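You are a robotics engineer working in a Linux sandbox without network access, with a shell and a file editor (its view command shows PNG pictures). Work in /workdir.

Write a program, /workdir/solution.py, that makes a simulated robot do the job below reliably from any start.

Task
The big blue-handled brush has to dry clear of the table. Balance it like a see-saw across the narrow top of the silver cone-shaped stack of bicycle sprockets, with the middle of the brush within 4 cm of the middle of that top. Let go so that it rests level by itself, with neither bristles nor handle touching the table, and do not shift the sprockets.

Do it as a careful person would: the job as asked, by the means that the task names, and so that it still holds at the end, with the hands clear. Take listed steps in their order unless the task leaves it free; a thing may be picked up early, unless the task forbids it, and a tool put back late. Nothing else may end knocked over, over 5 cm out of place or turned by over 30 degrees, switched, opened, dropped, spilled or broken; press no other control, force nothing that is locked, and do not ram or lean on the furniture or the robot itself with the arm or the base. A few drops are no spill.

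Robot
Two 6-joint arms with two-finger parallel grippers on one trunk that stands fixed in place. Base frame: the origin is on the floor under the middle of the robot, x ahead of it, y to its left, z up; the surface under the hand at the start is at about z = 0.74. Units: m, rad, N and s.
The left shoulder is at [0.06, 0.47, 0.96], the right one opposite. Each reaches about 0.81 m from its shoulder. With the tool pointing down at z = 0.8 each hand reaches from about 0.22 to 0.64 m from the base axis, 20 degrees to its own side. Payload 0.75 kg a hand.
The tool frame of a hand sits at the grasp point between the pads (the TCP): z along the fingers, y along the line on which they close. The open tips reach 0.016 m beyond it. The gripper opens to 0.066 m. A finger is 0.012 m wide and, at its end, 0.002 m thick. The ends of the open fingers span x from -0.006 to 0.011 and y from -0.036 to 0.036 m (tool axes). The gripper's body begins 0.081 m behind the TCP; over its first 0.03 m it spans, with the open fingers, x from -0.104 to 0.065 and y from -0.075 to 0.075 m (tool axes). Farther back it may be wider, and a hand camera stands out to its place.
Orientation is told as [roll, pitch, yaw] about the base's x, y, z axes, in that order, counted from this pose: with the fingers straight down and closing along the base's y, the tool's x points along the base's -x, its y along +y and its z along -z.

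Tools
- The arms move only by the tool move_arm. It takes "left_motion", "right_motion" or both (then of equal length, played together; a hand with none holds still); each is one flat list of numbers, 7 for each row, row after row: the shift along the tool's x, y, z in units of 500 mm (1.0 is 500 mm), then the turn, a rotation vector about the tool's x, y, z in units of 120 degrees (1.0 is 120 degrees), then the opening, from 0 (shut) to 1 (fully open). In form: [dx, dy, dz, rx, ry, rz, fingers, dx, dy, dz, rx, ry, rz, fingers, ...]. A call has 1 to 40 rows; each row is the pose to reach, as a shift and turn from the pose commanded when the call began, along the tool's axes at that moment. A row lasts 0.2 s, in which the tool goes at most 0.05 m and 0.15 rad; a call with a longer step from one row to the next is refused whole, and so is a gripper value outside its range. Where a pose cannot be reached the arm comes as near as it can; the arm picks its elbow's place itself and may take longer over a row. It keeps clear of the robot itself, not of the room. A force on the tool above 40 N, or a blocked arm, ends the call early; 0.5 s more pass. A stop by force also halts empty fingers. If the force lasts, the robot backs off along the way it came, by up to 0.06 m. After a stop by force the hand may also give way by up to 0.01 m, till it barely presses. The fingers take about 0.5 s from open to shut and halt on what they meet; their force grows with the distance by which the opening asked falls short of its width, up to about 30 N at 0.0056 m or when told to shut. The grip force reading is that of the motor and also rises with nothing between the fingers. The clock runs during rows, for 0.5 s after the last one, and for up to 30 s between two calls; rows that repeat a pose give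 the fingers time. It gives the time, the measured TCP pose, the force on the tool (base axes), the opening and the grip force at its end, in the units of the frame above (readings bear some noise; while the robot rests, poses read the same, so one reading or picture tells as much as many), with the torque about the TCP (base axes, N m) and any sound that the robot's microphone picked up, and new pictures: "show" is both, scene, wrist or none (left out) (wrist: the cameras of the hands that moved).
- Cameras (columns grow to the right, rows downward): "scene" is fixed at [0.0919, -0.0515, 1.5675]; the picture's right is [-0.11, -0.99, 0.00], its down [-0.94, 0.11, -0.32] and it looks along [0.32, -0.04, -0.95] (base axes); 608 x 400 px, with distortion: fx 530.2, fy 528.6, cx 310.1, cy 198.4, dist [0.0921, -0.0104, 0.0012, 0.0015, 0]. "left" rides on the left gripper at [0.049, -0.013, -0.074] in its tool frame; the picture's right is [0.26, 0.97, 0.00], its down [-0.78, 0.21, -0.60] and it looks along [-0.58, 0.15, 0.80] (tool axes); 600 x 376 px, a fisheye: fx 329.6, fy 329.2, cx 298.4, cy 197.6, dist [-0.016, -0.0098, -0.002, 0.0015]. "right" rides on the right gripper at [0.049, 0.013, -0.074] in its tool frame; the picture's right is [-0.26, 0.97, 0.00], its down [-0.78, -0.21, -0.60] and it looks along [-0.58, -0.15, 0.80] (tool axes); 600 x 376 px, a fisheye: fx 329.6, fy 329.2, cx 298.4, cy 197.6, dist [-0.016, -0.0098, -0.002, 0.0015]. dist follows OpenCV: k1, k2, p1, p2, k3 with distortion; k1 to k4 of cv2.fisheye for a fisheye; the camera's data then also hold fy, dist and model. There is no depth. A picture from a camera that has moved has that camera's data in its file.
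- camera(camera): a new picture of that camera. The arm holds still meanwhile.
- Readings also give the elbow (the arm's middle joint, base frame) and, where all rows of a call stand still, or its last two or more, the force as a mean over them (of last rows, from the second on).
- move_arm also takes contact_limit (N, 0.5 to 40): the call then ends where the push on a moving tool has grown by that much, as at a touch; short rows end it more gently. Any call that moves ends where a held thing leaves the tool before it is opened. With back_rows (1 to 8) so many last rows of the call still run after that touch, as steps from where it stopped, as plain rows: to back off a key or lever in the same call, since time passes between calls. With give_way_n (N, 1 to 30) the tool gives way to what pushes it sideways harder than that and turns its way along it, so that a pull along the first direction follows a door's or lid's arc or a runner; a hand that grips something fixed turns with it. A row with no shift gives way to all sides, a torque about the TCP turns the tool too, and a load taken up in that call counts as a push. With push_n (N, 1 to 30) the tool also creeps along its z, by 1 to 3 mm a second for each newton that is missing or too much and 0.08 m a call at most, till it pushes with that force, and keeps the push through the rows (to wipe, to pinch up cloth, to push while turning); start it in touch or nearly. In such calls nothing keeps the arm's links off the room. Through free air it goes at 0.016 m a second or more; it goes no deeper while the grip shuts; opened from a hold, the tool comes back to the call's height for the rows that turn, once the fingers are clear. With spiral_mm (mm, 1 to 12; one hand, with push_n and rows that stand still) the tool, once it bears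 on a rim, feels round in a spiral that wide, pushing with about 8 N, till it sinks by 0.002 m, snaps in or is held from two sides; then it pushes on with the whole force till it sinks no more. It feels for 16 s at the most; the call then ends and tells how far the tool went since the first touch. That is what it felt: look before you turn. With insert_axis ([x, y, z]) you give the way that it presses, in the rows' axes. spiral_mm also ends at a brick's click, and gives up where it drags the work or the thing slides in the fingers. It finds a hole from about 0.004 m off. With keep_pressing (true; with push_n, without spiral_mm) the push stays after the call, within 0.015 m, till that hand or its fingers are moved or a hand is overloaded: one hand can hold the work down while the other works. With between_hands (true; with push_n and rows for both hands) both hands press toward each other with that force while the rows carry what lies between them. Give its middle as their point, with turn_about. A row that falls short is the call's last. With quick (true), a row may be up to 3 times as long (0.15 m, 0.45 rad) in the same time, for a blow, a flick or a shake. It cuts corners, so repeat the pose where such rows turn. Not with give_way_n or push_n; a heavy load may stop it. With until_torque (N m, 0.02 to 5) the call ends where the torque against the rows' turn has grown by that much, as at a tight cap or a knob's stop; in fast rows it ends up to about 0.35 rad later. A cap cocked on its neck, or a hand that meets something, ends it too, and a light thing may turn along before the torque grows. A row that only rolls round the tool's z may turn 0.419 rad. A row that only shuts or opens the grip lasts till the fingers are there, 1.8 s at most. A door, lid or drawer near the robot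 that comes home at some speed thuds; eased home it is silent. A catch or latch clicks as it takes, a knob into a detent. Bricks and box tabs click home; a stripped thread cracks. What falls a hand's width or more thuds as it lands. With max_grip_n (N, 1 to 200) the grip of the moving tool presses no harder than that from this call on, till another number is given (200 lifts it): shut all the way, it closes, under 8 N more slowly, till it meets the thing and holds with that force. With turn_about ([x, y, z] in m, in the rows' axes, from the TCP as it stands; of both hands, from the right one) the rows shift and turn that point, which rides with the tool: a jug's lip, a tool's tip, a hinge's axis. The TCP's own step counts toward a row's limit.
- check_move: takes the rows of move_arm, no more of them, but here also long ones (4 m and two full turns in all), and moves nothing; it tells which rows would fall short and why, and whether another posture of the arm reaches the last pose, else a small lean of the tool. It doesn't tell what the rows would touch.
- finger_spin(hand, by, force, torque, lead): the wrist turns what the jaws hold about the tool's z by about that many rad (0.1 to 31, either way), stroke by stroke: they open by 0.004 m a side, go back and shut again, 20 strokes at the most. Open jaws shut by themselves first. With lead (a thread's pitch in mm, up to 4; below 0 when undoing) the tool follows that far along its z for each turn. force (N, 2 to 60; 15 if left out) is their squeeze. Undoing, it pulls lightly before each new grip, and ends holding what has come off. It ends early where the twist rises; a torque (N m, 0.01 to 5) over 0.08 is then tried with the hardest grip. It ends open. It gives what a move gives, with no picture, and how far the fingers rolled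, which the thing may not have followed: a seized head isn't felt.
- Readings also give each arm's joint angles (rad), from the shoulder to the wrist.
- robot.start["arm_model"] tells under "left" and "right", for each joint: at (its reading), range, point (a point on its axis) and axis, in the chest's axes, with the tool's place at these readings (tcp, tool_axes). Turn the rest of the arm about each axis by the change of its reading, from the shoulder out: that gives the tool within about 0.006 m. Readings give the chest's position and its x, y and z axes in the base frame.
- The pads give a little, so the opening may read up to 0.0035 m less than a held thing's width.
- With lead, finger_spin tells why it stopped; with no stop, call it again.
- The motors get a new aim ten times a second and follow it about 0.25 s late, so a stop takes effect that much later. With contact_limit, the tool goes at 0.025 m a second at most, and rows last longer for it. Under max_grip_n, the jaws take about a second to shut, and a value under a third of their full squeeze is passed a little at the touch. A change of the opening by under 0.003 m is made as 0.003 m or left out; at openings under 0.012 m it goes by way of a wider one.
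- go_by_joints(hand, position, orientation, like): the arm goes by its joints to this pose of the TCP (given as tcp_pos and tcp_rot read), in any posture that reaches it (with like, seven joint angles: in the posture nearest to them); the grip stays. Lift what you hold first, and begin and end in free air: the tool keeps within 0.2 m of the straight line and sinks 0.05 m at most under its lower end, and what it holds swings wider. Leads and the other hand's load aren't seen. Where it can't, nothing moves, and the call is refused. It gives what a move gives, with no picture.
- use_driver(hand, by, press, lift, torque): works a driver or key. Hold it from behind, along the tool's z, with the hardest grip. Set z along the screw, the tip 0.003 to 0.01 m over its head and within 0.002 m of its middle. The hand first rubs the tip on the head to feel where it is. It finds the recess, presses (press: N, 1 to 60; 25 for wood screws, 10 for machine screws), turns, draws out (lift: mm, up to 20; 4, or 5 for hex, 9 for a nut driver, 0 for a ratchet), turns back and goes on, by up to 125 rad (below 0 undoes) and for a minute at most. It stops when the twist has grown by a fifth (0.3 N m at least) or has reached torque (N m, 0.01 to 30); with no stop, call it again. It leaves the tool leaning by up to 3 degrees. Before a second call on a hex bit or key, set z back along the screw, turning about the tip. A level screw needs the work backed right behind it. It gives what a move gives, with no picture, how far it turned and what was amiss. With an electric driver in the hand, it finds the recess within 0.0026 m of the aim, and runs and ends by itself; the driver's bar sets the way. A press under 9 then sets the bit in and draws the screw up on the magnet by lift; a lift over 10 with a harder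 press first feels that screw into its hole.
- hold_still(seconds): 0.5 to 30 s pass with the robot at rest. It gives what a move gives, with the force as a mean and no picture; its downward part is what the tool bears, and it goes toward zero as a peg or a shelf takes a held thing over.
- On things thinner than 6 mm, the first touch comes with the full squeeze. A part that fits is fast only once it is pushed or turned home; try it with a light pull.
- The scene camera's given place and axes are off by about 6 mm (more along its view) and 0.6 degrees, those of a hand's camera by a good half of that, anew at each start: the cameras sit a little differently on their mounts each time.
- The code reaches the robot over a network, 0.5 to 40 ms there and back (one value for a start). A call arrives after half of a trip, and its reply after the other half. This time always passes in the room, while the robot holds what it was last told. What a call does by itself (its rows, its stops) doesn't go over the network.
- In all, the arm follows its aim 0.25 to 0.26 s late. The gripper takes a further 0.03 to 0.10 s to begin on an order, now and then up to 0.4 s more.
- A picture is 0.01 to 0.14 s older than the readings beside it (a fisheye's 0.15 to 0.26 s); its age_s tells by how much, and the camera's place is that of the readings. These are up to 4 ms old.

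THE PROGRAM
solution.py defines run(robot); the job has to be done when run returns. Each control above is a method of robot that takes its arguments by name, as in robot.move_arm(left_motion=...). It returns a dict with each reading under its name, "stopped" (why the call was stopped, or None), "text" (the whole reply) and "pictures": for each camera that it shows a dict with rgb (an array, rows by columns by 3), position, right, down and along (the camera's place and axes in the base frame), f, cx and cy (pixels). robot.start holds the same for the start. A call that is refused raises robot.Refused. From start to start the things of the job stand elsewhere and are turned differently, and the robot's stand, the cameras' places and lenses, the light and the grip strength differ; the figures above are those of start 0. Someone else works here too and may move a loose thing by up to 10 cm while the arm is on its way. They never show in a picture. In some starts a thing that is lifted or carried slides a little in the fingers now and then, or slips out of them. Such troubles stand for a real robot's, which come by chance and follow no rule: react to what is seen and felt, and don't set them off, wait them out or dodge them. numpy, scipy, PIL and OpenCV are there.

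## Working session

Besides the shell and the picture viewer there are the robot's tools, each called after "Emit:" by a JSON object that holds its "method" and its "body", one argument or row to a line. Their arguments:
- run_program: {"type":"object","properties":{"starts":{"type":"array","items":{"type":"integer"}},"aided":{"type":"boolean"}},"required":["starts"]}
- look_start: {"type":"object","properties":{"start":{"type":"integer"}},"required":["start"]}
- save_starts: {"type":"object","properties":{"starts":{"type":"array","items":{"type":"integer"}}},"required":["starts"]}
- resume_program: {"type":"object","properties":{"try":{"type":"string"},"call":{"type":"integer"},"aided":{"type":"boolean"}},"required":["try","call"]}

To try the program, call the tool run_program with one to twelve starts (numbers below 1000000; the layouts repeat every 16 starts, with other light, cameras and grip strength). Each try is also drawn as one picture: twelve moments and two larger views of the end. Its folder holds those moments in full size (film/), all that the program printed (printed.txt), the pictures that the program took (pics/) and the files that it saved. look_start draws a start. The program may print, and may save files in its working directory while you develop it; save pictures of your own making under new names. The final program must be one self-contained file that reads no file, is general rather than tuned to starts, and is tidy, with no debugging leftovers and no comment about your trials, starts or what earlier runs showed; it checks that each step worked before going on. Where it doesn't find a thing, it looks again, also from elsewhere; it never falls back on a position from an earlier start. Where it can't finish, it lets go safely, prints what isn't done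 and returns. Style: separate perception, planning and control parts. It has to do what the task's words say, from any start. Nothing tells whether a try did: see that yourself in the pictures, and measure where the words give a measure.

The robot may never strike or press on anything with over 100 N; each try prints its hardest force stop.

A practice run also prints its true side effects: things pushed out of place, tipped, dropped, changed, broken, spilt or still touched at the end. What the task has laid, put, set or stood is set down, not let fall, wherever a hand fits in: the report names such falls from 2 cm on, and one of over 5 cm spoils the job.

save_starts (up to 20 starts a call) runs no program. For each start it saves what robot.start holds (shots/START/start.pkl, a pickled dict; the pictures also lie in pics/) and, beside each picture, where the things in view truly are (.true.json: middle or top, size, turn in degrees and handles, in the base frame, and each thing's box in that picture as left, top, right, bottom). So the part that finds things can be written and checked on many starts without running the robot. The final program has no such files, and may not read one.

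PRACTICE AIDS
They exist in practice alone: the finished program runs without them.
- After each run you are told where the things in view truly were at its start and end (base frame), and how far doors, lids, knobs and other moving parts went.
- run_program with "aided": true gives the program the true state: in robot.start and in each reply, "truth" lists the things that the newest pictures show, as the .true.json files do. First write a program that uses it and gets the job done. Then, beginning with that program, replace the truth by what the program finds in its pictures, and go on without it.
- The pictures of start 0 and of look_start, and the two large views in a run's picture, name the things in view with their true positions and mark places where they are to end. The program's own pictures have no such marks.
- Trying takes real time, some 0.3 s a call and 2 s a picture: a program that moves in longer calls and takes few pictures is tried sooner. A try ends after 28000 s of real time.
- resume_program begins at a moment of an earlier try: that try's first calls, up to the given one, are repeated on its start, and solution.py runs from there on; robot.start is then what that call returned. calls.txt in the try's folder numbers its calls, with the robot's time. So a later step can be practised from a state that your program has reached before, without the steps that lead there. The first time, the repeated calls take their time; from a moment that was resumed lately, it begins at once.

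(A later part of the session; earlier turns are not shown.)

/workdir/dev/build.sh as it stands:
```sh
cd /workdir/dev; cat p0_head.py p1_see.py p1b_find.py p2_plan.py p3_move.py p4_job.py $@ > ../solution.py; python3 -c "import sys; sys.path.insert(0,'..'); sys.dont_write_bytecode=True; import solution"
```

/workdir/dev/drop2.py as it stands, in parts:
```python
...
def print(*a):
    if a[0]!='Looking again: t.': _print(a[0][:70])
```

```bash
cd /workdir; bash dev/build.sh; cat solution.py | head -520
```

```text
"""Balance the big blue brush across the top of the sprocket stack.

Perception fits outlines of the brush, the stack and the fingertips to camera pictures.
Planning picks a hand, a grasp and, if no hand reaches both things, a spot for changing hands.
Control moves the soft arms precisely and guides the hands by their cameras.
The job ties the steps together, checks each one and starts afresh from a new look after any setback.
"""
from collections import Counter
from dataclasses import dataclass
from functools import partial
from itertools import product

import cv2
import numpy as np
from scipy.interpolate import PchipInterpolator
from scipy.ndimage import distance_transform_edt
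from scipy.spatial.transform import Rotation

# ======================================================================================
# Geometry
# ======================================================================================

TABLE_Z = 0.74
UP = np.array([0.0, 0.0, 1.0])

# Brush frame: origin in its middle, x toward the bristles, z up when it lies flat.
BRUSH_HALF_THICKNESS = 0.0085
BALANCE_X = 0.006
HANDLE_X = (-0.110, -0.107, -0.100, -0.088, -0.075, -0.060, -0.045, -0.033, -0.020, -0.008, 0.005, 0.018)
HANDLE_HALF_WIDTH = (0.0005, 0.0076, 0.0125, 0.0144, 0.0148, 0.0132, 0.0108, 0.0095, 0.0114, 0.0167, 0.0211, 0.0237)
HANDLE_HALF_THICKNESS = 0.0065
HANDLE_MIDDLE_X = -0.041
# The head's cross-sections: at the ferrule's two ends and at the bristles' tips.
HEAD_X = (0.0166, 0.0532, 0.1088)
HEAD_HALF_WIDTH = (0.0237, 0.0256, 0.0256)
HEAD_HALF_THICKNESS = (0.0064, 0.007, 0.0022)
BRISTLE_HALF_THICKNESS = 0.0076

# Stack frame: origin in the middle of its flat top.
STACK_HEIGHT = 0.034
STACK_RADIUS = 0.0565
STACK_RIM_DEPTH = 0.0295
TOP_RADIUS = 0.0245
BORE_RADIUS = 0.0144

# Hand frame: origin at the TCP, x ahead (away from the hand's camera), z up the fingers toward the wrist.
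HAND_TO_TOOL = np.diag([-1.0, 1.0, -1.0])
FULL_OPENING = 0.066
LEAST_WIDTH = 0.006  # of the fingers with any part of the brush between them
TIP_LENGTH = 0.016
WRIST_LENGTH = 0.2
# A finger's edge as its camera sees it, with y counted outward from the pad.
FINGER_EDGE = np.array([[0.011, 0.0018, 0.02], [-0.0016, -0.0012, -0.016],
                        [-0.0081, 0.0007, -0.016], [-0.0154, 0.0161, 0.02]])


def turn(vector):
    """Rotation matrix of a rotation vector."""
    return cv2.Rodrigues(np.asarray(vector, float))[0]


def turn_vector(matrix):
    return Rotation.from_matrix(matrix).as_rotvec()


def wrap(angle):
    return (angle + np.pi) % (2 * np.pi) - np.pi


def unit(vectors):
    return vectors / np.maximum(np.linalg.norm(vectors, axis=-1, keepdims=True), 1e-12)


@dataclass
class Pose:
    """A position and the axes (columns) of a frame, or a batch of them."""
    pos: np.ndarray
    rot: np.ndarray

    @staticmethod
    def at(pos, yaw=0.0, pitch=0.0, roll=0.0):
        """A frame headed along yaw whose x axis rises by pitch, rolled about that axis."""
        angles = np.stack(np.broadcast_arrays(roll, -pitch, yaw), axis=-1)
        return Pose(np.array(pos, float), Rotation.from_euler("xyz", angles).as_matrix())

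    def __matmul__(self, other):
        return Pose(self.place(other.pos), self.rot @ other.rot)

    def __getitem__(self, index):
        return Pose(self.pos[index], self.rot[index])

    def inverse(self):
        return Pose(-self.rot.T @ self.pos, self.rot.T)

    def place(self, points):
        return self.pos + np.einsum("...ij,...j->...i", self.rot, points)

    def local(self, points):
        return (points - self.pos) @ self.rot

    def shifted(self, shift):
        return Pose(self.pos + shift, self.rot)

    @property
    def yaw(self):
        return np.arctan2(self.rot[..., 1, 0], self.rot[..., 0, 0])

    @property
    def pitch(self):
        return np.arcsin(np.clip(self.rot[..., 2, 0], -1, 1))

    @property
    def roll(self):
        return np.arctan2(self.rot[..., 2, 1], self.rot[..., 2, 2])


# ======================================================================================
# Perception
# ======================================================================================

BLUE, DARK, STEEL = range(3)  # what lies on the inner side of an outline
# Postures of the brush: its handle's height over the table, its pitch and its roll.
FLAT = [(0.009, 0.0, 0.0)]
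PROPPED = [(0.041, 0.0, 0.0), (0.024, 0.3, 0.0), (0.05, -0.3, 0.0)]
ROLLED = [(0.02, 0.1, np.pi / 2), (0.02, 0.1, 0.7), (0.02, 0.1, -0.7)]
LEVEL_ROLL = 0.3  # up to which the brush counts as lying on its broad side
CELL = 0.002
GRID = np.moveaxis(np.mgrid[0.1:0.7:CELL, -0.55:0.55:CELL, 0:1][..., 0], 0, -1)  # points over the work area, at z = 0


def sample(image, pixels, outside=0.0):
    """The image's values at an array of (column, row) positions."""
    flat = np.asarray(pixels, np.float32).reshape(-1, pixels.shape[-2], 2)
    values = cv2.remap(image, flat, None, cv2.INTER_LINEAR, borderValue=outside)
    return values.reshape(pixels.shape[:-1])


def table_colour(rgb, blown):
    """The colour of the table, given its pixels. Overexposed ones lose its warm hue, so that comes from the others."""
    colour = np.median(rgb, axis=0)
    warmth = np.quantile(rgb[~blown, 0] / rgb[~blown, 2], 0.5 + 0.2 * blown.mean())
    return np.float32(colour * (colour[0] / colour[2] / warmth) ** np.array([0, 0.4, 1]))


class View:
    """A picture with its camera model and its colour cues, taken relative to the table's colour."""

    def __init__(self, picture):
        axes = np.array([picture["right"], picture["down"], picture["along"]]).T
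        self.camera = Pose(np.array(picture["position"], float), Rotation.from_matrix(axes).as_matrix())
        self.focal = np.array([picture["f"], picture.get("fy", picture["f"])])
        self.centre = np.array([picture["cx"], picture["cy"]])
        self.dist = np.array(picture.get("dist", np.zeros(5)))
        self.fisheye = picture.get("model") == "fisheye"

        rgb = cv2.GaussianBlur(picture["rgb"].astype(np.float32), (0, 0), 0.8) + 10
        light, blown = rgb.mean(axis=2), rgb[..., 0] > 260
        bright = light > 0.6 * np.percentile(light, 92)
        table = table_colour(rgb[bright], blown[bright])
        red, green, blue = np.moveaxis(rgb / table, 2, 0)
        self.light = light / table.mean()
        # A blown pixel looks as grey as steel. The more of them there are, the likelier it shows the table.
        self.blown, self.overexposure = np.float32(blown), float(blown[bright].mean())
        self.tint = np.log(blue / red) * (1 - 0.7 * self.overexposure * self.blown * (blue > red))
        self.blue = ((self.tint > 0.65) & (blue > 1.35 * green)).astype(np.float32)
        disc = cv2.getStructuringElement(cv2.MORPH_ELLIPSE, (9, 9) if self.fisheye else (5, 5))
        without_cables = cv2.morphologyEx(self.light, cv2.MORPH_CLOSE, disc)
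        self.cues = {BLUE: blue - red, DARK: -without_cables, STEEL: np.clip(self.tint, -0.15, 0.3)}
        self.visible = np.ones_like(light)

    def project(self, points):
        local, k = self.camera.local(points), self.dist
        if self.fisheye:
            radius = np.maximum(np.hypot(local[..., 0], local[..., 1]), 1e-9)
            angle = np.minimum(np.arctan2(radius, local[..., 2]), 1.5)
            bent = angle * np.polyval([*k[3::-1], 1], angle ** 2)
            plane = local[..., :2] * (bent / radius)[..., None]
        else:
            x, y = np.moveaxis(np.clip(local[..., :2] / np.maximum(local[..., 2:], 1e-3), -1.5, 1.5), -1, 0)
            r2 = x * x + y * y
            gain = np.polyval([k[4], k[1], k[0], 1], r2)
            plane = np.stack([x * gain + 2 * k[2] * x * y + k[3] * (r2 + 2 * x * x),
                              y * gain + 2 * k[3] * x * y + k[2] * (r2 + 2 * y * y)], axis=-1)
        return plane * self.focal + self.centre

    def from_above(self, image, z):
        """The image as it falls on the cells of GRID, raised to height z."""
        return sample(np.float32(image * self.visible), self.project(GRID + z * UP))

    def hide(self, points, margin):
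        """Marks the convex patch over these points, widened by margin pixels, as not to be trusted."""
        hull = cv2.convexHull(np.round(self.project(points)).astype(np.int32))
        cv2.fillConvexPoly(self.visible, hull, 0.0)
        cv2.polylines(self.visible, [hull], True, 0.0, 2 * margin)

    def hide_brush(self, brush):
        for start, end, width in ((HANDLE_X[0], -0.025, 0.015), (-0.025, HEAD_X[-1], HEAD_HALF_WIDTH[-1])):
            self.hide(brush.place(list(product((start, end), (-width, width), (-0.007, 0.007)))), 2)

    def find_edges(self, pixels, normals, kinds, reach, sheen):
        """Per outline point: the edge's offset along its normal, whether one was found, whether it can be seen.

        Edges are sought within reach pixels. The glossy handle may look pale up to sheen pixels from its edge.
        """
        steps = np.arange(-reach - 4, reach + 4.1, 0.5)
        lines = pixels[:, None] + steps[:, None] * normals[:, None]
        profiles = np.zeros(lines.shape[:2], np.float32)
        for kind in np.unique(kinds):
            profiles[kinds == kind] = sample(self.cues[kind], lines[kinds == kind])
        drop = cv2.filter2D(profiles, -1, np.array([[1, 2, 3, 3, 2, 0, -2, -3, -3, -2, -1]]) / 11.0)
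        clear = cv2.erode(sample(self.visible, lines), np.ones((1, 11))) > 0.99
        peaks = clear & (drop == cv2.dilate(drop, np.ones((1, 3)))) & (np.abs(steps) <= reach)
        score = drop * peaks * np.exp(-0.5 * (steps / (1.2 * reach)) ** 2)
        best = np.clip(score.argmax(axis=1), 1, len(steps) - 2)
        before, peak, after = (drop[np.arange(len(best)), best + i] for i in (-1, 0, 1))
        offsets = steps[best] + 0.25 * np.clip((before - after) / np.minimum(before - 2 * peak + after, -1e-6), -1, 1)

        sides = pixels[:, None] + (offsets[:, None] + [-3.0, 3.0, -3.0 - sheen])[..., None] * normals[:, None]
        blue, light, tint = (sample(image, sides).T for image in (self.blue, self.light, self.tint))
        bluest = np.maximum(tint[0], tint[2])
        matches = np.choose(kinds, [(bluest > 0.45) & (bluest > tint[1] + 0.2) & (blue[1] < 0.5),
                                    (light[0] < 0.65) & (light[0] < 0.7 * light[1]) & (blue[0] + blue[1] < 0.5),
                                    (tint[0] > tint[1] + 0.05) & (tint[0] < 0.5) & (light[1] > 0.4)])
        dark_on_dark = (kinds == DARK) & (sample(self.light, pixels + 3 * normals) < 0.4)
        white_on_white = (kinds == STEEL) & (sample(self.blown, lines[:, np.abs(steps) <= 4]).mean(axis=1) > 0.8)
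        in_view = clear[:, len(steps) // 2] & ~dark_on_dark & ~white_on_white
        return offsets, matches & (score.max(axis=1) > 0.02), in_view


def crease(points, kind, eye):
    """Outline along a sharp edge whose points, seen from the eye, run counter-clockwise round the thing."""
    normals = np.cross(np.gradient(points, axis=0), eye - points)
    return points, unit(normals), np.full(len(points), kind)


def join(*parts):
    return tuple(np.concatenate(column) for column in zip(*parts))


def surface(x, width, thickness, squareness, count):
    """Points and normals of rings round the x axis: ellipses at squareness 2, nearer to rectangles above."""
    angle = np.linspace(-np.pi / 2, 1.5 * np.pi, count, endpoint=False)
    across = np.stack([np.cos(angle), np.sin(angle)])
    y, z = across / np.linalg.norm(across, squareness, axis=0)
    points = np.stack(np.broadcast_arrays(np.c_[x], np.outer(width, y), np.outer(thickness, z)), axis=-1)
    return points, unit(np.cross(np.gradient(points, axis=1), np.gradient(points, axis=0)))


def brush_surfaces():
    """The handle, the bristles and the head's three cross-sections."""
    x = np.r_[np.linspace(-0.1095, -0.103, 7), np.linspace(-0.1, HEAD_X[0] - 0.003, 44)]
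    width = PchipInterpolator(HANDLE_X, HANDLE_HALF_WIDTH)(x)
    handle = surface(x, width, np.minimum(HANDLE_HALF_THICKNESS, 0.55 * width + 0.001), 2, 120)
    x = np.linspace(0.062, 0.104, 14)
    bristles = surface(x, HEAD_HALF_WIDTH[-1], BRISTLE_HALF_THICKNESS, 3, 120)
    return handle, bristles, surface(np.array(HEAD_X), HEAD_HALF_WIDTH, HEAD_HALF_THICKNESS, 3, 48)


HANDLE, BRISTLES, SECTIONS = brush_surfaces()


def contour(points, normals, kind, eye):
    """Outline along which the sight from the eye grazes a smooth surface."""
    facing = np.sum(normals * (eye - points), axis=-1) > 0
    grazing = facing != np.roll(facing, 1, axis=1)
    return points[grazing], normals[grazing], np.full(grazing.sum(), kind)


def brush_outline(eye):
    """Points, outward normals and kinds of the brush's outline as seen from the eye (brush frame)."""
    parts = [contour(*HANDLE, BLUE, eye), contour(*BRISTLES, DARK, eye)]
    for ring, normals, kind, way in zip(*SECTIONS, (BLUE, DARK, DARK), (-1, 1, -1)):
        middle = np.sum(unit(ring * [0, 1, 1]) * unit(eye * [0, 1, 1]), axis=1) > 0.2
        facing = np.sum(normals * unit((eye - ring) * [0, 1, 1]), axis=1) > 0.5
        parts.append([column[(middle & facing)[::way]] for column in crease(ring[::way], kind, eye)])
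    return join(*parts)


def circle(radius, z, count):
    angle = np.linspace(0, 2 * np.pi, count, endpoint=False)
    return np.stack([radius * np.cos(angle), radius * np.sin(angle), np.full(count, z)], axis=-1)


def stack_outline(eye):
    """The bore's rim and that part of the largest sprocket which the cone does not hide."""
    rim = circle(STACK_RADIUS, -STACK_RIM_DEPTH, 90)
    slope = unit(rim * [1, 1, 0]) * STACK_RIM_DEPTH + UP * (STACK_RADIUS - TOP_RADIUS)
    shown = np.sum(unit(slope) * unit(eye - rim), axis=1) > 0.05
    return join([column[shown] for column in crease(rim, STEEL, eye)], crease(circle(BORE_RADIUS, 0, 30), DARK, eye))


def finger_edge(side, opening):
    return (FINGER_EDGE + [0, opening / 2, 0]) * [1, side, 1]


def fingertip_outline(opening, eye):
    """The inner and outer edges of both fingers near their tips (hand frame)."""
    parts = []
    for side in (1, -1):
        inner_base, inner_tip, outer_tip, outer_base = finger_edge(side, opening)
        for start, end in ((inner_base, inner_tip), (outer_tip, outer_base)):
            parts.append(crease(np.linspace(start, end, 18)[1:-1][::-side], DARK, eye))
    return join(*parts)


@dataclass
class Fit:
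    """A fitted pose, the share of the outline in view that it explains, and how many points those are."""
    pose: Pose
    support: float
    count: int


def fit_outline(view, outline, guess, spread, reaches, noise=0.0004):
    """Moves the guess till its outline lies on edges. Its spread is in m and rad: along it, across it and upright."""
    level = Pose.at(guess.pos, guess.yaw)

    def posed(change):
        return level @ Pose(change[:3], turn(change[3:]) @ level.rot.T @ guess.rot)

    change, prior = np.zeros(6), np.diag(1 / np.square(spread))
    for reach in reaches:
        pose = posed(change)
        points, outward, kinds = outline(pose.local(view.camera.pos))
        pixels = view.project(pose.place(points))
        normals = unit(view.project(pose.place(points + 1e-4 * outward)) - pixels)
        scale = view.focal[0] / np.linalg.norm(pose.pos - view.camera.pos)
        reach_px = max(3, round(reach * scale))
        offsets, found, in_view = view.find_edges(pixels, normals, kinds, reach_px, 0.002 * scale)
        slopes = np.stack([np.sum((view.project(posed(change + step).place(points)) - pixels) * normals, axis=1)
                           for step in 1e-4 * np.eye(6)], axis=1) / 1e-4
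        sigma = 0.5 + noise * scale
        step, misfit = np.zeros(6), offsets
        for tolerance in np.geomspace(reach_px, max(sigma, reach_px / 5), 5):
            weighted = slopes.T * found / (1 + (misfit / tolerance) ** 2) ** 2 / (2 * sigma) ** 2
            step = np.linalg.solve(weighted @ slopes + prior, weighted @ offsets - prior @ change)
            misfit = offsets - slopes @ step
        change = change + step
    agree = found & (np.abs(misfit) < 2 * sigma)
    return Fit(posed(change), agree.sum() / max((in_view | agree).sum(), 1), int(agree.sum()))



def best_fit(fits, least_support, least_count):
    """The pose of the fit that explains its outline best, or None if none is convincing."""
    fits = [fit for fit in fits if fit.support > least_support and fit.count >= least_count]
    return max(fits, key=lambda fit: fit.count * fit.support ** 3).pose if fits else None


def fit_brush(view, guesses, spread):
    """The best fit, turned upper side up. Rolled guesses get more freedom, so they have to explain more."""
    fits = []
    for guess in guesses:
        rolled = abs(guess.roll) > LEVEL_ROLL
        freedom = np.maximum(spread, rolled * np.array([0, 0, 0.005, 0.25, 0.12, 0]))
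        fit = fit_outline(view, brush_outline, guess, freedom, (0.016, 0.010, 0.006, 0.004, 0.003))
        upright = fit.pose @ Pose.at(np.zeros(3), roll=np.pi * (fit.pose.rot[2, 2] < 0))
        fits.append(Fit(upright, fit.support, fit.count * (0.8 if rolled else 1.0)))
    return best_fit(fits, 0.6, 35)


def fit_stack(view, guesses, spread, least_support, least_count):
    reaches = (0.014, 0.009, 0.006, 0.004)
    fits = [fit_outline(view, stack_outline, guess, spread, reaches, noise=0.0008) for guess in guesses]
    return best_fit(fits, least_support, least_count)


def handle_patches(view, z):
    """Middle and direction of each blue patch that could be the handle, if that lies at height z."""
    blue = (view.from_above(view.blue, z) > 0.5).astype(np.uint8)
    _, labels, stats, _ = cv2.connectedComponentsWithStats(blue)
    areas = stats[:, cv2.CC_STAT_AREA] * CELL ** 2
    for label in np.flatnonzero((areas > 0.0006) & (areas < 0.007)):
        points = GRID[labels == label]
        axis = np.linalg.eigh(np.cov(points.T))[1][:, -1]
        yield points.mean(axis=0) + z * UP, np.arctan2(axis[1], axis[0])


def find_brush(view, postures, expected=()):
    """Searches the whole view for the brush in these postures, and at the poses where it is expected."""
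    guesses = [Pose.at(middle, yaw, pitch, roll) @ Pose.at([-HANDLE_MIDDLE_X, 0, 0])
               for height, pitch, roll in postures
               for middle, heading in handle_patches(view, TABLE_Z + height)
               for yaw in (heading, heading + np.pi)]
    loose = [0.008, 0.05, 0.08] if view.fisheye else [0.002, 0.01, 0.01]
    return fit_brush(view, [*guesses, *expected], [0.02, 0.02, *loose, 0.2])


def discs(view, inside, around, radius, z):
    """The places where a disc at height z best matches one image and the ring around it another."""
    seen = view.from_above(view.visible, z)
    distance = np.hypot(*np.mgrid[-40:41, -40:41]) * CELL
    score = 1.0
    for image, zone in ((inside, distance < radius - 0.003), (around, np.abs(distance - radius - 0.009) < 0.007)):
        cover, share_seen = (cv2.filter2D(layer, -1, zone / zone.sum()) for layer in (view.from_above(image, z), seen))
        score = score * cover / (share_seen + 0.1)
    peaks = np.argwhere((score == cv2.dilate(score, np.ones((15, 15)))) & (score > 0.1))
    return [GRID[peak] for peak in sorted(map(tuple, peaks), key=lambda peak: -score[peak])[:5]]


def find_stack(view, expected=()):
    """Searches where the stack is expected, at steel-coloured discs with table around them and at dark bores."""
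    steel = (view.tint > 0.09) * (view.tint < 0.5) * np.clip(0.5 + view.light, 0, 1)
    steel = np.where(view.blown, 1 - view.overexposure, steel)
    table = np.maximum((view.tint < 0.09) * np.clip(2 * view.light, 0, 1), view.blown)
    top = TABLE_Z + STACK_HEIGHT
    places = (discs(view, steel, table, STACK_RADIUS, top - STACK_RIM_DEPTH)
              + discs(view, view.light < 0.35, view.light > 0.35, BORE_RADIUS, top))
    guesses = [Pose.at(place + top * UP) for place in places]
    loose = [0.006, 0.04, 0.04] if view.fisheye else [0.002, 0.01, 0.01]
    return fit_stack(view, [*guesses, *expected], [0.02, 0.02, *loose, 0.001], 0.66, 26)


def find_things(view):
    """The brush and the stack, each None if it is not seen. Only over the stack does the brush count as raised."""
    lying, propped = find_brush(view, FLAT + ROLLED), find_brush(view, PROPPED)
    if propped or lying:
        view.hide_brush(propped or lying)
    stack = find_stack(view)
    if stack and propped and np.all(np.abs(propped.local(stack.pos)[:2]) < [0.13, 0.05]):
        return propped, stack
    return lying or propped, stack


class HandEye:
    """Makes views of a hand camera's pictures. The fingertips in them tell how the camera truly sits."""

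    def __init__(self):
        self.offset, self.count = np.zeros(3), 32

    def view(self, picture, hand, opening):
        view = View(picture)
        if opening > FULL_OPENING - 0.002:
            fit = fit_outline(view, partial(fingertip_outline, opening), hand,
                              [0.003] * 3 + [0.001] * 3, (0.008, 0.008, 0.005, 0.003))
            if fit.count > self.count:
                self.offset, self.count = hand.local(fit.pose.pos), fit.count
        view.camera = view.camera.shifted(-hand.rot @ self.offset)
        for side in (1, -1):
            edge = finger_edge(side, opening)
            view.hide(hand.place(np.vstack([edge, 1.9 * edge[[0, 3]] - 0.9 * edge[[1, 2]]])), 5)
        return view


class Scene:
    """Where the brush and the stack are, and how much bare table there is round each point."""

    def __init__(self, view, brush, stack):
        self.brush, self.stack = brush, stack
        bare = sample(((view.light > 0.5) & (np.abs(view.tint) < 0.35)).astype(np.float32),
                      view.project(GRID + TABLE_Z * UP)) > 0.5
        x, y, _ = np.moveaxis(brush.local(GRID + brush.pos[2] * UP), -1, 0)
        covered = (np.abs(x) < 0.12) & (np.abs(y) < 0.037)
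        bare = bare[tuple(distance_transform_edt(covered, return_indices=True)[1])]
        bare &= np.linalg.norm((GRID - stack.pos)[..., :2], axis=-1) > STACK_RADIUS
        self.bare_distance = distance_transform_edt(bare).astype(np.float32) * CELL

    def room(self, points):
        """The distance from each point to the nearest other thing or to the table's edge."""
        cells = (points - GRID[0, 0])[..., 1::-1] / CELL
        return sample(self.bare_distance, cells.reshape(-1, 2)).reshape(points.shape[:-1])


# ======================================================================================
# Planning
# ======================================================================================

STRETCH_RANGE = (0.2, 0.575)  # from shoulder to wrist
MAX_TWIST = np.radians(152)
MAX_PICK_TILT = np.radians(20)
MAX_TILT = np.radians(27)
MAX_PIVOT = np.radians(16)  # of the brush in the fingers, from one look to the next
TIP_DEPTH = 0.006  # of the fingertips under the middle of the brush
CARRY_HEIGHT = 0.06
SECOND_PICK_COST = 1.5
RETRY_COST = 0.2
DEAD_END_COST = 100.0
YAWS = np.radians(np.arange(0, 360, 10))


def bearing(origin, pos):
    return np.arctan2(pos[..., 1] - origin[1], pos[..., 0] - origin[0])


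def wrist_twist(shoulder, hand):
    """How far the hand is turned from heading straight away from its shoulder."""
    return wrap(hand.yaw - bearing(shoulder, hand.pos))


def body_gap(hand):
    """How much nearer to the robot's trunk the gripper could come. The trunk recedes toward its top."""
    nearest = np.minimum(hand.place(0.1 * UP)[..., 0], hand.place(WRIST_LENGTH * UP)[..., 0])
    return nearest - np.interp(hand.pos[..., 2], [0.76, 0.85], [0.247, 0.212])


def strain(shoulder, hand):
    """A cost for holding the hand at a pose. It is infinite where the arm cannot work."""
    stretch = np.linalg.norm(hand.place(WRIST_LENGTH * UP) - shoulder, axis=-1)
    twist = np.abs(wrist_twist(shoulder, hand)) / MAX_TWIST
    gap = body_gap(hand)
    cost = (np.maximum(stretch - 0.46, 0) / 0.1) ** 4 + 0.2 * twist ** 2 + (np.maximum(0.03 - gap, 0) / 0.02) ** 2
    return np.where((stretch > STRETCH_RANGE[0]) & (stretch < STRETCH_RANGE[1]) & (twist < 1) & (gap > 0), cost, np.inf)


def within_reach(shoulder, hand):
    """The pose, shifted and turned back as far as it takes for the arm to hold it."""
    outward = hand.place(WRIST_LENGTH * UP) - shoulder
    hand = hand.shifted(-unit(outward * [1, 1, 0]) * max(np.linalg.norm(outward) - 0.555, 0))
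    hand = hand.shifted([max(0.01 - body_gap(hand), 0), 0, 0])
    twist = wrist_twist(shoulder, hand)
    return Pose(hand.pos, turn(UP * (np.clip(twist, -MAX_TWIST, MAX_TWIST) - twist)) @ hand.rot)


def overview_pose(shoulder, point, yaw, wrist_height=0.315):
    """A pose from which the hand's camera sees the point between the fingers."""
    return within_reach(shoulder, Pose.at(point + wrist_height * UP, yaw, -0.26) @ Pose.at(-WRIST_LENGTH * UP))


def close_up_pose(shoulder, hand, stack):
    """A pose near to the given one from which the hand's camera sees the whole stack."""
```

```bash
cd /workdir; sed -n '520,1100p' solution.py
```

```text
    """A pose near to the given one from which the hand's camera sees the whole stack."""
    return within_reach(shoulder, Pose(stack.pos, hand.rot) @ Pose.at(0.075 * UP))


def depth(brush):
    """How far the brush reaches down from its middle."""
    return np.abs(brush.rot[..., 2, :]) @ [HEAD_X[-1], HEAD_HALF_WIDTH[-1], BRUSH_HALF_THICKNESS]


def holding(brush, load):
    """The hand's pose that brings its load to this pose, as nearly as the hand may lean."""
    hand = brush @ load.inverse()
    hand = Pose.at(hand.pos, hand.yaw, *np.clip([hand.pitch, hand.roll], -MAX_TILT, MAX_TILT))
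    held = hand @ load
    return hand.shifted(brush.pos - held.pos + np.multiply.outer(depth(held) - depth(brush), UP))


def is_level(brush, tolerance):
    return (np.abs(brush.pitch) < tolerance) & (np.abs(brush.roll) < LEVEL_ROLL)


def balanced_pose(stack, yaw):
    return Pose.at(stack.pos, yaw) @ Pose.at([-BALANCE_X, 0, BRUSH_HALF_THICKNESS])


def lead_in(goal, brush):
    """From where the brush comes onto the stack lengthwise. If it slipped while coming sideways, it could roll over."""
    way = goal.local(brush.pos)
    return goal @ Pose.at([np.sign(way[0]) * min(np.hypot(way[0], way[1]), 0.09), 0, 0.025])


def as_found(spot, origin):
    """The spot, at the height at which a hand has found the brush lying, unless that lay on something."""
    rise = origin.pos[2] - spot.pos[2]
    return spot.shifted(rise * UP) if abs(rise) < 0.015 else spot


def is_centred(brush, stack, slack=0.0):
    """Whether the brush's weight lies well within the stack's top."""
    x, y, _ = brush.local(stack.pos)
    return abs(x - BALANCE_X) < 0.017 + slack and abs(y) < 0.011 + slack


def is_balanced(brush, stack):
    gap = -brush.local(stack.pos)[2] - BRUSH_HALF_THICKNESS
    return is_centred(brush, stack) and is_level(brush, np.radians(11)) and abs(gap) < 0.015


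@dataclass(frozen=True)
class Grasp:
    """A hold across the brush at x. The hand heads for the bristles (way 1) or the handle (way -1)."""
    x: float
    opening: float
    cost: float
    way: int
    tilt: float
    lean: float

    def hand(self, brush):
        tilt = np.clip(self.tilt + self.way * brush.pitch, -MAX_PICK_TILT, MAX_PICK_TILT)
        tips = Pose.at(brush.place([self.x, 0, 0]) - TIP_DEPTH * UP, brush.yaw + np.arccos(self.way), tilt, self.lean)
        return tips @ Pose.at(TIP_LENGTH * UP)

    def load(self, brush):
        """The brush's pose in the hand's frame."""
        return self.hand(brush).inverse() @ brush


def grasps_at(x, opening, cost, tilts=(0.0, 0.26, -0.26), leans=(0.0,)):
    return [Grasp(x, opening, cost + 0.5 * (way < 0) + 0.6 * abs(tilt), way, tilt, lean)
            for way, tilt, lean in product((1, -1), tilts, leans)]


# The ferrule's flat sides, close to the centre of mass, give the best hold. The handle needs less room,
# and it is narrow enough to be taken with the hand leaning sideways, away from the robot's trunk.
FERRULE_GRASPS = grasps_at(0.027, FULL_OPENING, 0.0)
GRASPS = (FERRULE_GRASPS + grasps_at(0.027, FULL_OPENING, 1.0, tilts=(0.55, -0.55))
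          + grasps_at(-0.033, 0.045, 2.5) + grasps_at(-0.033, 0.036, 6.0, leans=(0.24, -0.24))
          + grasps_at(-0.07, 0.05, 4.0) + grasps_at(-0.07, 0.043, 7.0, leans=(0.24, -0.24)))


def finger_cost(scene, grasp, hand):
    """A cost for the open fingertips being near other things. It is infinite where they would meet the stack."""
    cost = 0.0
    for side in (1, -1):
        tip = hand.place([0, side * (grasp.opening / 2 + 0.003), -TIP_LENGTH])
        offset = tip - scene.stack.pos
        cone_radius = np.interp(-offset[..., 2], [0, STACK_RIM_DEPTH - 0.002], [TOP_RADIUS + 0.004, STACK_RADIUS])
        gap = np.maximum(np.linalg.norm(offset[..., :2], axis=-1) - cone_radius, offset[..., 2] + 0.012)
        cost = cost + np.where(gap > -0.002, (np.maximum(0.016 - gap, 0) / 0.006) ** 2, np.inf)
        cost = cost + 60 * np.maximum(0.015 - scene.room(tip), 0)
    return cost


def pick_cost(scene, shoulder, grasp, brush):
    hand = grasp.hand(brush)
    return grasp.cost + strain(shoulder, hand) + finger_cost(scene, grasp, hand)


@dataclass
class Placing:
    """Where the brush is to be put, and what that costs together with all that has to follow."""
    brush: Pose
    on_stack: bool
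    cost: float


def plan_balancing(scene, shoulder, load, yaws=YAWS):
    """The best heading for balancing the brush: easy for the arm, along its way there, both ends over bare table."""
    brushes = balanced_pose(scene.stack, yaws)
    hands = holding(brushes, load)
    cost = np.where(is_level(hands @ load, 0.08) & (abs(load.roll) < LEVEL_ROLL), strain(shoulder, hands), np.inf)
    cost = cost + 0.5 * np.sin(yaws - bearing(scene.brush.pos, scene.stack.pos)) ** 2
    for end in (-0.1, 0.1):
        cost = cost + 10 * np.maximum(0.04 - scene.room(brushes.place([end, 0, 0])), 0)
    return Placing(brushes[cost.argmin()], True, cost.min())


class Planner:
    """Chooses the grasp and the placing. If no hand reaches both things, the brush changes hands on the table."""

    def __init__(self, scene, shoulders):
        self.scene, self.shoulders = scene, shoulders
        x, y, yaw = np.array(list(product(np.arange(0.2, 0.5, 0.015), np.arange(-0.3, 0.3, 0.025), YAWS))).T
        self.spots = Pose.at(np.c_[x, y, np.full(len(x), TABLE_Z + BRUSH_HALF_THICKNESS)], yaw)
        margin = np.min([scene.room(self.spots.place([along, 0, 0])) - (0.03 if along > -0.02 else 0.015)
                         for along in np.linspace(-0.1, 0.09, 9)], axis=0)
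        onward = np.full(len(x), DEAD_END_COST)
        for shoulder, grasp in product(shoulders, FERRULE_GRASPS):
            balancing = plan_balancing(scene, shoulder, grasp.load(self.spots[0]))
            onward = np.minimum(onward, pick_cost(scene, shoulder, grasp, self.spots) + balancing.cost)
        crowding = np.where(margin > 0.005, (np.maximum(0.04 - margin, 0) / 0.025) ** 2, np.inf)
        cramping = (np.maximum(0.33 - x, 0) / 0.045) ** 2
        self.spot_costs = SECOND_PICK_COST + crowding + cramping + onward

    def laying(self, shoulder, load):
        """The best spot on the table for the brush that a hand holds."""
        cost = self.spot_costs + strain(shoulder, holding(self.spots, load))
        return Placing(self.spots[cost.argmin()], False, cost.min())

    def placing(self, shoulder, load):
        options = self.laying(shoulder, load), plan_balancing(self.scene, shoulder, load)
        return min(options, key=lambda option: option.cost)

    def picking(self, attempts):
        """The hand's index and the grasp that get the job done at the least cost, or None. Repeats cost extra."""
        brush, costs = self.scene.brush, {None: DEAD_END_COST}
        for (index, shoulder), grasp in product(enumerate(self.shoulders), GRASPS):
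            cost = pick_cost(self.scene, shoulder, grasp, brush) + RETRY_COST * attempts[index][grasp] ** 2
            if cost < min(costs.values()):
                costs[index, grasp] = cost + self.placing(shoulder, grasp.load(brush)).cost
        return min(costs, key=costs.get)


# ======================================================================================
# Control
# ======================================================================================

class Setback(Exception):
    """A step did not work out, so the job has to look again and plan anew."""


class Kinematics:
    """One arm's six moving joints, after the model that the robot gives at the start."""
    JOINTS = [0, 1, 3, 4, 5, 6]

    def __init__(self, start, side):
        model, chest = start["arm_model"][side], np.array(start["chest position"])
        self.rest_angles = np.array(model["at"])[self.JOINTS]
        self.points = chest + np.array(model["point"])[self.JOINTS]
        self.axes = unit(np.array(model["axis"])[self.JOINTS])
        tool_axes = Rotation.from_matrix(np.array(model["tool_axes"]).T).as_matrix()
        self.rest_pose = Pose(chest + model["tcp"], tool_axes @ HAND_TO_TOOL)
        self.shoulder = self.points[1]

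    def forward(self, angles):
        """The hand's pose and its Jacobian."""
        link, points, axes = Pose(np.zeros(3), np.eye(3)), [], []
        for point, axis, angle in zip(self.points, self.axes, angles - self.rest_angles):
            points.append(link.place(point))
            axes.append(link.rot @ axis)
            swing = turn(axis * angle)
            link = link @ Pose(point - swing @ point, swing)
        hand = link @ self.rest_pose
        return hand, np.hstack([np.cross(axes, hand.pos - points), axes]).T

    def inverse(self, pose, angles):
        for _ in range(30):
            hand, jacobian = self.forward(angles)
            error = np.r_[pose.pos - hand.pos, turn_vector(pose.rot @ hand.rot.T)]
            if np.abs(error).max() < 1e-5:
                break
            step = np.linalg.solve(jacobian.T @ jacobian + 1e-5 * np.eye(6), jacobian.T @ error)
            angles = angles + step * min(1.0, 0.3 / np.abs(step).max())
        return angles

    def friction(self, angles):
        """Per joint: the lead that its aim needs to bear the arm's weight, and the further lead that makes it slip."""
        lever = np.linalg.norm((self.forward(angles)[0].place(0.1 * UP) - self.shoulder)[:2])
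        sag = [0.0, 0.12 - 3.1 * lever, -0.4, 0.0, 0.0, 0.0]
        slip = [0.15, 0.32 + 1.62 * lever, 0.32, 0.14, 0.22, 0.18]
        return np.radians(sag), np.radians(slip)


class Arm:
    """Moves one hand along straight lines, leading each joint by what its sag and friction take."""
    ROW_SHIFT, ROW_TURN, ROWS_PER_CALL = 0.045, 0.14, 20

    def __init__(self, robot, side):
        self.robot, self.side = robot, side
        self.readings = robot.start
        self.model = Kinematics(robot.start, side)
        self.shoulder = self.model.shoulder
        self.aim = self.angles + self.model.friction(self.angles)[0]
        self.opening = 1.0

    @property
    def angles(self):
        return np.array(self.readings[f"{self.side}_joint angles"])[Kinematics.JOINTS]

    @property
    def pose(self):
        rot = Rotation.from_euler("xyz", self.readings[f"{self.side}_tcp_rot"]).as_matrix()
        return Pose(np.array(self.readings[f"{self.side}_tcp_pos"]), rot)

    @property
    def width(self):
        return self.readings[f"{self.side}_gripper_width"]

    @property
    def is_pressing(self):
        """Whether the hand is pushed up harder than the joints' friction can account for."""
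        return self.readings[f"{self.side}_force"][2] > 15

    def move(self, target, stride=0.025):
        """One pass to the target, at stride metres a row."""
        first = angles = self.angles
        model_error = self.pose.inverse() @ self.model.forward(first)[0]
        sag, slip = self.model.friction(first)
        lean, aims = np.clip((self.aim - first - sag) / slip, -1, 1), []
        for pose in self._line(target, stride):
            previous, angles = angles, self.model.inverse(pose @ model_error, angles)
            lean = np.clip(lean + (angles - previous) / np.radians(0.08), -1, 1)
            sag, slip = self.model.friction(angles)
            aims.append(angles + sag + slip * lean)

        self._follow([self.model.forward(aim)[0] for aim in (self.aim, *aims)])
        sag, slip = self.model.friction(self.angles)
        neutral, slipped = self.angles + sag, np.abs(self.angles - first) > np.radians(0.4)
        self.aim = np.where(slipped, neutral + slip * lean, np.clip(aims[-1], neutral - slip, neutral + slip))
        if np.linalg.norm(self.pose.pos - target.pos) > 0.03:
            raise Setback(f"the {self.side} arm cannot get to where it was sent")

    def reach(self, target, stride=0.025, tolerance=0.0025):
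        """Moves to the target and corrects what is left, unless the hand has come down on something."""
        for _ in range(3):
            self.move(target, stride)
            if np.linalg.norm(self.pose.pos - target.pos) < tolerance or self.is_pressing:
                return

    def grip(self, width):
        self.opening = min(width / FULL_OPENING, 1.0)
        self._send([[0.0] * 6] * 4)

    def picture(self):
        """A picture from the hand's camera, taken when the arm has come to rest."""
        self._send([[0.0] * 6], show="wrist")
        return self.readings["pictures"][self.side]

    def _line(self, target, stride):
        """Poses along the way. The hand turns the way round that keeps the wrist within its range."""
        start = self.pose
        twist = wrist_twist(self.shoulder, target) - wrist_twist(self.shoulder, start)
        tilt = turn_vector((turn(UP * (target.yaw - start.yaw)) @ start.rot).T @ target.rot)
        count = max(np.linalg.norm(target.pos - start.pos) / stride, (abs(twist) + np.linalg.norm(tilt)) / 0.12)
        for share in np.linspace(0, 1, int(count) + 2)[1:]:
            pos = start.pos + share * (target.pos - start.pos)
            swing = bearing(self.shoulder, pos) - bearing(self.shoulder, start.pos)
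            yield Pose(pos, turn(UP * (swing + share * twist)) @ start.rot @ turn(share * tilt))

    def _follow(self, aims):
        poses = aims[:1]
        for before, after in zip(aims, aims[1:]):
            shift, twist = after.pos - before.pos, turn_vector(before.rot.T @ after.rot)
            count = int(max(np.linalg.norm(shift) / self.ROW_SHIFT, np.linalg.norm(twist) / self.ROW_TURN)) + 1
            poses += [Pose(before.pos + share * shift, before.rot @ turn(share * twist))
                      for share in np.linspace(0, 1, count + 1)[1:]]
        for index in range(0, len(poses) - 1, self.ROWS_PER_CALL):
            steps = [poses[index].inverse() @ pose for pose in poses[index + 1:index + 1 + self.ROWS_PER_CALL]]
            self._send([[*HAND_TO_TOOL @ step.pos / 0.5, *HAND_TO_TOOL @ turn_vector(step.rot) / np.radians(120)]
                        for step in steps])
            if "out of reach" in self.readings["text"]:
                return

    def _send(self, rows, **options):
        options[f"{self.side}_motion"] = [float(value) for row in rows for value in (*row, self.opening)]
        try:
            self.readings = self.robot.move_arm(**options)
        except self.robot.Refused as refusal:
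            raise Setback(f"a move of the {self.side} arm was refused ({refusal})") from refusal
        if self.readings["stopped"]:
            self.aim = self.angles + self.model.friction(self.angles)[0]
            raise Setback(f"the {self.side} arm stopped ({self.readings['stopped']})")


class Hand:
    """An arm with its camera: looks, picks the brush and puts it down, each under the camera's guidance."""
    CLEAR_Z = TABLE_Z + 0.1

    def __init__(self, robot, side):
        self.arm, self.eye = Arm(robot, side), HandEye()
        self.shoulder = self.arm.shoulder
        self.load = None  # the held brush's pose in the hand's frame
        self.origin = None  # the hand's pose when it took the brush
        self.berth = None  # the hand's pose at which to let go of the brush after a setback
        self.opening = FULL_OPENING
        self.attempts = Counter()  # how often each grasp was chosen

    def look(self):
        picture = self.arm.picture()
        return self.eye.view(picture, self.arm.pose, self.arm.width)

    def travel(self, target):
        """Rises clear of the things on the table and goes to the target, or to that height over it."""
        start = self._raised(self.arm.pose)
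        if start.pos[2] > self.arm.pose.pos[2] + 0.008:
            self.arm.move(start, stride=0.012)
        if not self.load and self.arm.opening < 1:
            self.arm.grip(FULL_OPENING)
        self.arm.move(self._raised(target), stride=0.02 if self.load else 0.035)

    def step_aside(self):
        """Puts down what is still between the fingers and gets out of the scene camera's view."""
        if self.load:
            self.arm.grip(0)
            if self.arm.width > LEAST_WIDTH:
                self._put_down(self.berth)
            self.load = None
        aside = Pose.at([0.33, 0.47 * np.sign(self.shoulder[1]), TABLE_Z + 0.19])
        if np.linalg.norm(aside.pos - self.arm.pose.pos) > 0.02:
            self.travel(aside)

    def inspect(self, brush, stack, yaw):
        """Looks closely at where the brush should be. Gives the brush and, if it is in view, the stack."""
        self.travel(overview_pose(self.shoulder, brush.pos, yaw))
        view = self.look()
        seen = find_brush(view, FLAT + PROPPED + ROLLED, [brush])
        if not seen or np.linalg.norm((seen.pos - brush.pos)[:2]) > 0.04 or abs(wrap(seen.yaw - brush.yaw)) > 0.25:
            raise Setback("the brush is not where it was")
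        view.hide_brush(seen)
        return seen, find_stack(view, [stack])

    def locate_stack(self, stack, hand):
        """Measures the stack with the arm posed much as it will be for the balancing. None if the stack is hidden."""
        self.travel(close_up_pose(self.shoulder, hand, stack))
        seen = find_stack(self.look(), [stack])
        if seen and np.linalg.norm(seen.pos - stack.pos) > 0.04:
            raise Setback("the stack is not where it was")
        return seen

    def pick(self, grasp, brush):
        """Grips the brush and lifts it. Gives the pose in which it lay."""
        self.opening = grasp.opening
        self.travel(within_reach(self.shoulder, grasp.hand(brush)))
        if grasp.opening < FULL_OPENING:
            self.arm.grip(grasp.opening)
        brush = self._line_up(grasp, brush, 0.028, [0.008, 0.003, 0.008])
        brush = self._line_up(grasp, brush, 0.0, [0.006, 0.005, 0.003])
        self.origin = self.berth = self.arm.pose
        self.load = self.origin.inverse() @ brush
        self.arm.grip(0)
        self._check_load()
        self.travel(self.arm.pose)
        self._check_load()
        return brush

    def balance(self, yaw, stack):
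        """Sets the held brush down across the stack's top. Gives the pose in which it was let go."""
        goal, confirmed = balanced_pose(stack, yaw), False
        start = lead_in(goal, self.arm.pose @ self.load)
        self.travel(within_reach(self.shoulder, holding(start, self.load)))
        for gap in (0.02, 0.006, 0.006, 0.006):
            self.arm.reach(holding(goal, self.load).shifted(gap * UP), stride=0.015)
            self.berth = holding(goal, self.load)
            seen = fit_stack(self._check_load(), [stack], [0.004, 0.004, 0.003, 0.02, 0.02, 0.001], 0.5, 8)
            if seen:
                stack, goal, confirmed = seen, balanced_pose(seen, yaw), True
            error = goal.local((self.arm.pose @ self.load).pos)
            if confirmed and gap < 0.01 and np.all(np.abs(error[:2]) < [0.005, 0.004]):
                self._put_down(holding(goal, self.load))
                return goal
        self.berth = self.origin
        raise Setback("the brush does not line up with the stack")

    def lay(self, spot):
        """Lays the held brush on the table."""
        self.travel(holding(spot, self.load))
        self.berth = holding(spot, self.load)
        stack = find_stack(self._check_load())
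        if stack and np.all(np.abs(spot.local(stack.pos)[:2]) < STACK_RADIUS + np.array([0.1, 0.02])):
            self.berth = self.origin
            raise Setback("the stack stands where the brush was to be laid")
        self._put_down(holding(spot, self.load))

    def _raised(self, pose):
        if not self.load:
            return pose.shifted(max(self.CLEAR_Z - pose.pos[2], 0) * UP)
        brush = pose @ self.load
        return pose.shifted(max(TABLE_Z + CARRY_HEIGHT + depth(brush) - brush.pos[2], 0) * UP)

    def _line_up(self, grasp, brush, height, tolerance):
        """Brings the fingers to this height over their grasp, till the camera shows them there."""
        for _ in range(4):
            self.arm.reach(grasp.hand(brush).shifted(height * UP), stride=0.012)
            brush = fit_brush(self.look(), [brush], [0.008, 0.008, 0.006, 0.03, 0.04, 0.06])
            if not brush:
                raise Setback("the brush has moved")
            error = grasp.hand(brush).shifted(height * UP).local(self.arm.pose.pos)
            if np.all(np.abs(error) < np.add(tolerance, 0.003 * self.arm.is_pressing * UP)):
                return brush
            if self.arm.is_pressing:
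                break
        raise Setback("the fingers do not line up with the brush")

    def _check_load(self):
        """Measures anew how the brush sits in the fingers. Gives the view with the brush masked."""
        view, hand = self.look(), self.arm.pose
        slid = [Pose.at([shift, 0, 0], pitch=pitch) @ self.load
                for shift, pitch in product((0, -0.02, 0.02), (0, -0.25, 0.25))]
        rolled = [self.load @ Pose.at(np.zeros(3), roll=roll) for roll in (0.8, -0.8, np.pi / 2)]
        brush = fit_brush(view, [hand @ load for load in slid + rolled], [0.01, 0.004, 0.004, 0.05, 0.08, 0.06])
        if self.arm.width < LEAST_WIDTH or not brush or abs(brush.pitch - (hand @ self.load).pitch) > MAX_PIVOT:
            raise Setback("the brush does not sit firmly in the fingers")
        self.load = hand.inverse() @ brush
        view.hide_brush(brush)
        return view

    def _put_down(self, berth):
        """Lowers the brush till it bears lightly, opens the fingers and draws them back.

        Should the hand not get to the berth, the brush is to go back to where it was taken.
        """
        self.berth = self.origin
        offset = self.arm.pose.pos - berth.pos
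        if np.linalg.norm(offset[:2]) > 0.015:
            self.travel(berth)
        if np.linalg.norm(offset) > 0.015:
            self.arm.reach(berth.shifted(0.01 * UP), stride=0.012)
        try:
            for gap in (0.002, -0.003):
                if not self.arm.is_pressing:
                    self.arm.move(berth.shifted(gap * UP), stride=0.004)
        finally:
            self.load = None
            self.arm.grip(max(self.opening, self.arm.width + 0.02))
        self.arm.move(self.arm.pose @ Pose.at(0.035 * UP), stride=0.008)


# ======================================================================================
# The job
# ======================================================================================

ROUNDS = 16
LOOKOUTS = [(0.36, 0.2), (0.36, 0.08), (0.36, 0.32), (0.3, -0.02), (0.48, 0.16)]  # x, and y toward the hand's own side


def search(hands, brush, stack):
    """Looks over the table with the hands' cameras for what the scene camera has missed."""
    for hand in hands:
        for x, y in LOOKOUTS:
            if brush and stack:
                break
            point = np.array([x, y * np.sign(hand.shoulder[1]), TABLE_Z])
            hand.travel(overview_pose(hand.shoulder, point, 0.0, wrist_height=0.42))
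            seen_brush, seen_stack = find_things(hand.look())
            brush, stack = brush or seen_brush, stack or seen_stack
        hand.step_aside()
    if not (brush and stack):
        raise Setback("the stack is not to be seen" if brush else "the brush is not to be seen")
    return brush, stack


def survey(robot, hands):
    for hand in hands:
        hand.step_aside()
    view = View(robot.camera(camera="scene")["pictures"]["scene"])
    return Scene(view, *search(hands, *find_things(view)))


def advance(hands, scene):
    """Takes the brush one placing further. Tells whether a hand's camera then shows it balanced."""
    planner = Planner(scene, [hand.shoulder for hand in hands])
    picking = planner.picking([hand.attempts for hand in hands])
    if not picking:
        raise Setback("no hand can take the brush to the stack")
    hand, grasp = hands[picking[0]], picking[1]
    hand.attempts[grasp] += 1
    brush, stack = hand.inspect(scene.brush, scene.stack, grasp.hand(scene.brush).yaw)
    if stack and is_balanced(brush, stack):
        return True

    load = grasp.load(scene.brush)
    placing = planner.placing(hand.shoulder, load)
    stack = hand.locate_stack(scene.stack, holding(placing.brush, load)) if placing.on_stack else None
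    origin = hand.pick(grasp, brush)

    placing = plan_balancing(scene, hand.shoulder, hand.load, placing.brush.yaw + np.radians([0, -10, 10]))
    if stack and np.isfinite(placing.cost):
        brush = hand.balance(placing.brush.yaw, stack)
        brush, stack = hand.inspect(brush, stack, hand.arm.pose.yaw)
        return bool(stack) and is_balanced(brush, stack)
    placing = planner.laying(hand.shoulder, hand.load)
    if not np.isfinite(placing.cost):
        raise Setback("there is no place for the brush")
    hand.lay(as_found(placing.brush, origin))
    return False


def give_up(hands):
    print("Not done: the brush is not balanced on the sprocket stack.")
    for hand in hands:
        try:
            hand.step_aside()
        except Setback as setback:
            print(f"Could not clear the hand away: {setback}.")


def run(robot):
    hands = [Hand(robot, "left"), Hand(robot, "right")]
    balanced = False
    for _ in range(ROUNDS):
        try:
            scene = survey(robot, hands)
            if balanced and is_centred(scene.brush, scene.stack, slack=0.01):
                print("Done: the brush rests level on the sprocket stack.")
                return
            balanced = False
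            balanced = advance(hands, scene)
        except Setback as setback:
            print(f"Looking again: {setback}.")
    give_up(hands)
```

```bash
cd /workdir; awk 'length>120' solution.py; grep -nE "pickle|open\(|PROXY|truth|_note|environ" solution.py; python3 -m pyflakes solution.py 2>&1 | head; cat dev/b5.py
```

```text
python3.13: No module named pyflakes
# false sightings: wrong guesses, and far-off stacks
from b1 import *
def fp(a):
    i,level=a; it=D[i]; rng=np.random.default_rng(i); v=view(it,level); o={}
    def off(lo,hi): t=rng.uniform(0,6.3); return rng.uniform(lo,hi)*np.array([np.cos(t),np.sin(t),0])
    B=it['brush'] and S.Pose(*it['brush'][:2]); T=it['stack'] and S.Pose(*it['stack'][:2])
    far=lambda p,q,d:bool(p) and np.linalg.norm((p.pos-q.pos)[:2])>d
    if it['kind']=='line': o['line']=far(S.fit_brush(v,[B.shifted(off(.03,.1))],[0.008,0.008,0.006,0.03,0.04,0.06]),B,0.008)
    if it['kind']=='hover':
        v.hide_brush(B); o['hover']=np.mean([far(S.fit_stack(v,[T.shifted(off(.04,.1))],[0.004,0.004,0.003,0.02,0.02,0.001],0.5,8),T,0.01) for _ in range(4)])
    if it['kind']=='locate' or it['kind']=='inspect' and T:
        if B and it['kind']=='inspect': v.hide_brush(B)
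        o['moved']=far(S.find_stack(v,[T.shifted(off(.04,.1))]),T,0.02)
        v.hide(T.place(S.circle(0.06,-0.03,20)),5); v.hide(T.place(S.circle(0.03,0,20)),5); o['gone']=bool(S.find_stack(v))
    if it['kind']=='scene':
        v.hide_brush(B); v.hide(T.place(S.circle(0.06,-0.03,20)),3); v.hide(T.place(S.circle(0.03,0,20)),3); b,s=S.find_things(v); o['sceneB']=bool(b); o['sceneS']=bool(s)
    return o
with mp.Pool() as P:
    for level in map(float,sys.argv[1:]):
        R=collections.defaultdict(list)
        for o in P.map(fp,[(i,level) for i in range(len(D))],8):
            for k,e in o.items(): R[k].append(e)
        print('false',level,{k:f'{sum(e):.1f}/{len(e)}' for k,e in R.items()},flush=True)
```

```bash
cd /workdir; tail -c 200 dev/p1_see.py | cat -A | tail -5; head -c 200 dev/p1b_find.py | cat -A | head -5
python3 - <<'E'
import re
p='/workdir/dev/p1_see.py'
s=open(p).read().rstrip('\n')+'\n'
open(p,'w').write(s)
p='/workdir/dev/p1b_find.py'
s='\n\n'+open(p).read().lstrip('\n')
open(p,'w').write(s)
E
bash dev/build.sh; python3 - <<'E'
import re,ast
s=open('/workdir/solution.py').read()
print('triple blanks',len(re.findall(r'\n\n\n\n',s)))
t=ast.parse(s)
defs=set()
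for n in ast.walk(t):
    if isinstance(n,(ast.FunctionDef,ast.ClassDef)): defs.add(n.name)
for n in t.body:
    if isinstance(n,ast.Assign):
        for x in ast.walk(n.targets[0]):
            if isinstance(x,ast.Name): defs.add(x.id)
    if isinstance(n,(ast.Import,ast.ImportFrom)):
        for a in n.names: defs.add(a.asname or a.name)
for d in sorted(defs):
    if len(re.findall(r'\b'+d+r'\b',s))<2: print('unused',d)
E
cp solution.py dev/clean_027.py; wc -l solution.py
```

```text
offsets - slopes @ step$
        change = change + step$
    agree = found & (np.abs(misfit) < 2 * sigma)$
    return Fit(posed(change), agree.sum() / max((in_view | agree).sum(), 1), int(agree.sum()))$
$
$
$
def best_fit(fits, least_support, least_count):$
    """The pose of the fit that explains its outline best, or None if none is convincing."""$
    fits = [fit for fit in fits if fit.support > least_sutriple blanks 0
unused __getitem__
unused __matmul__
1059 solution.py
```

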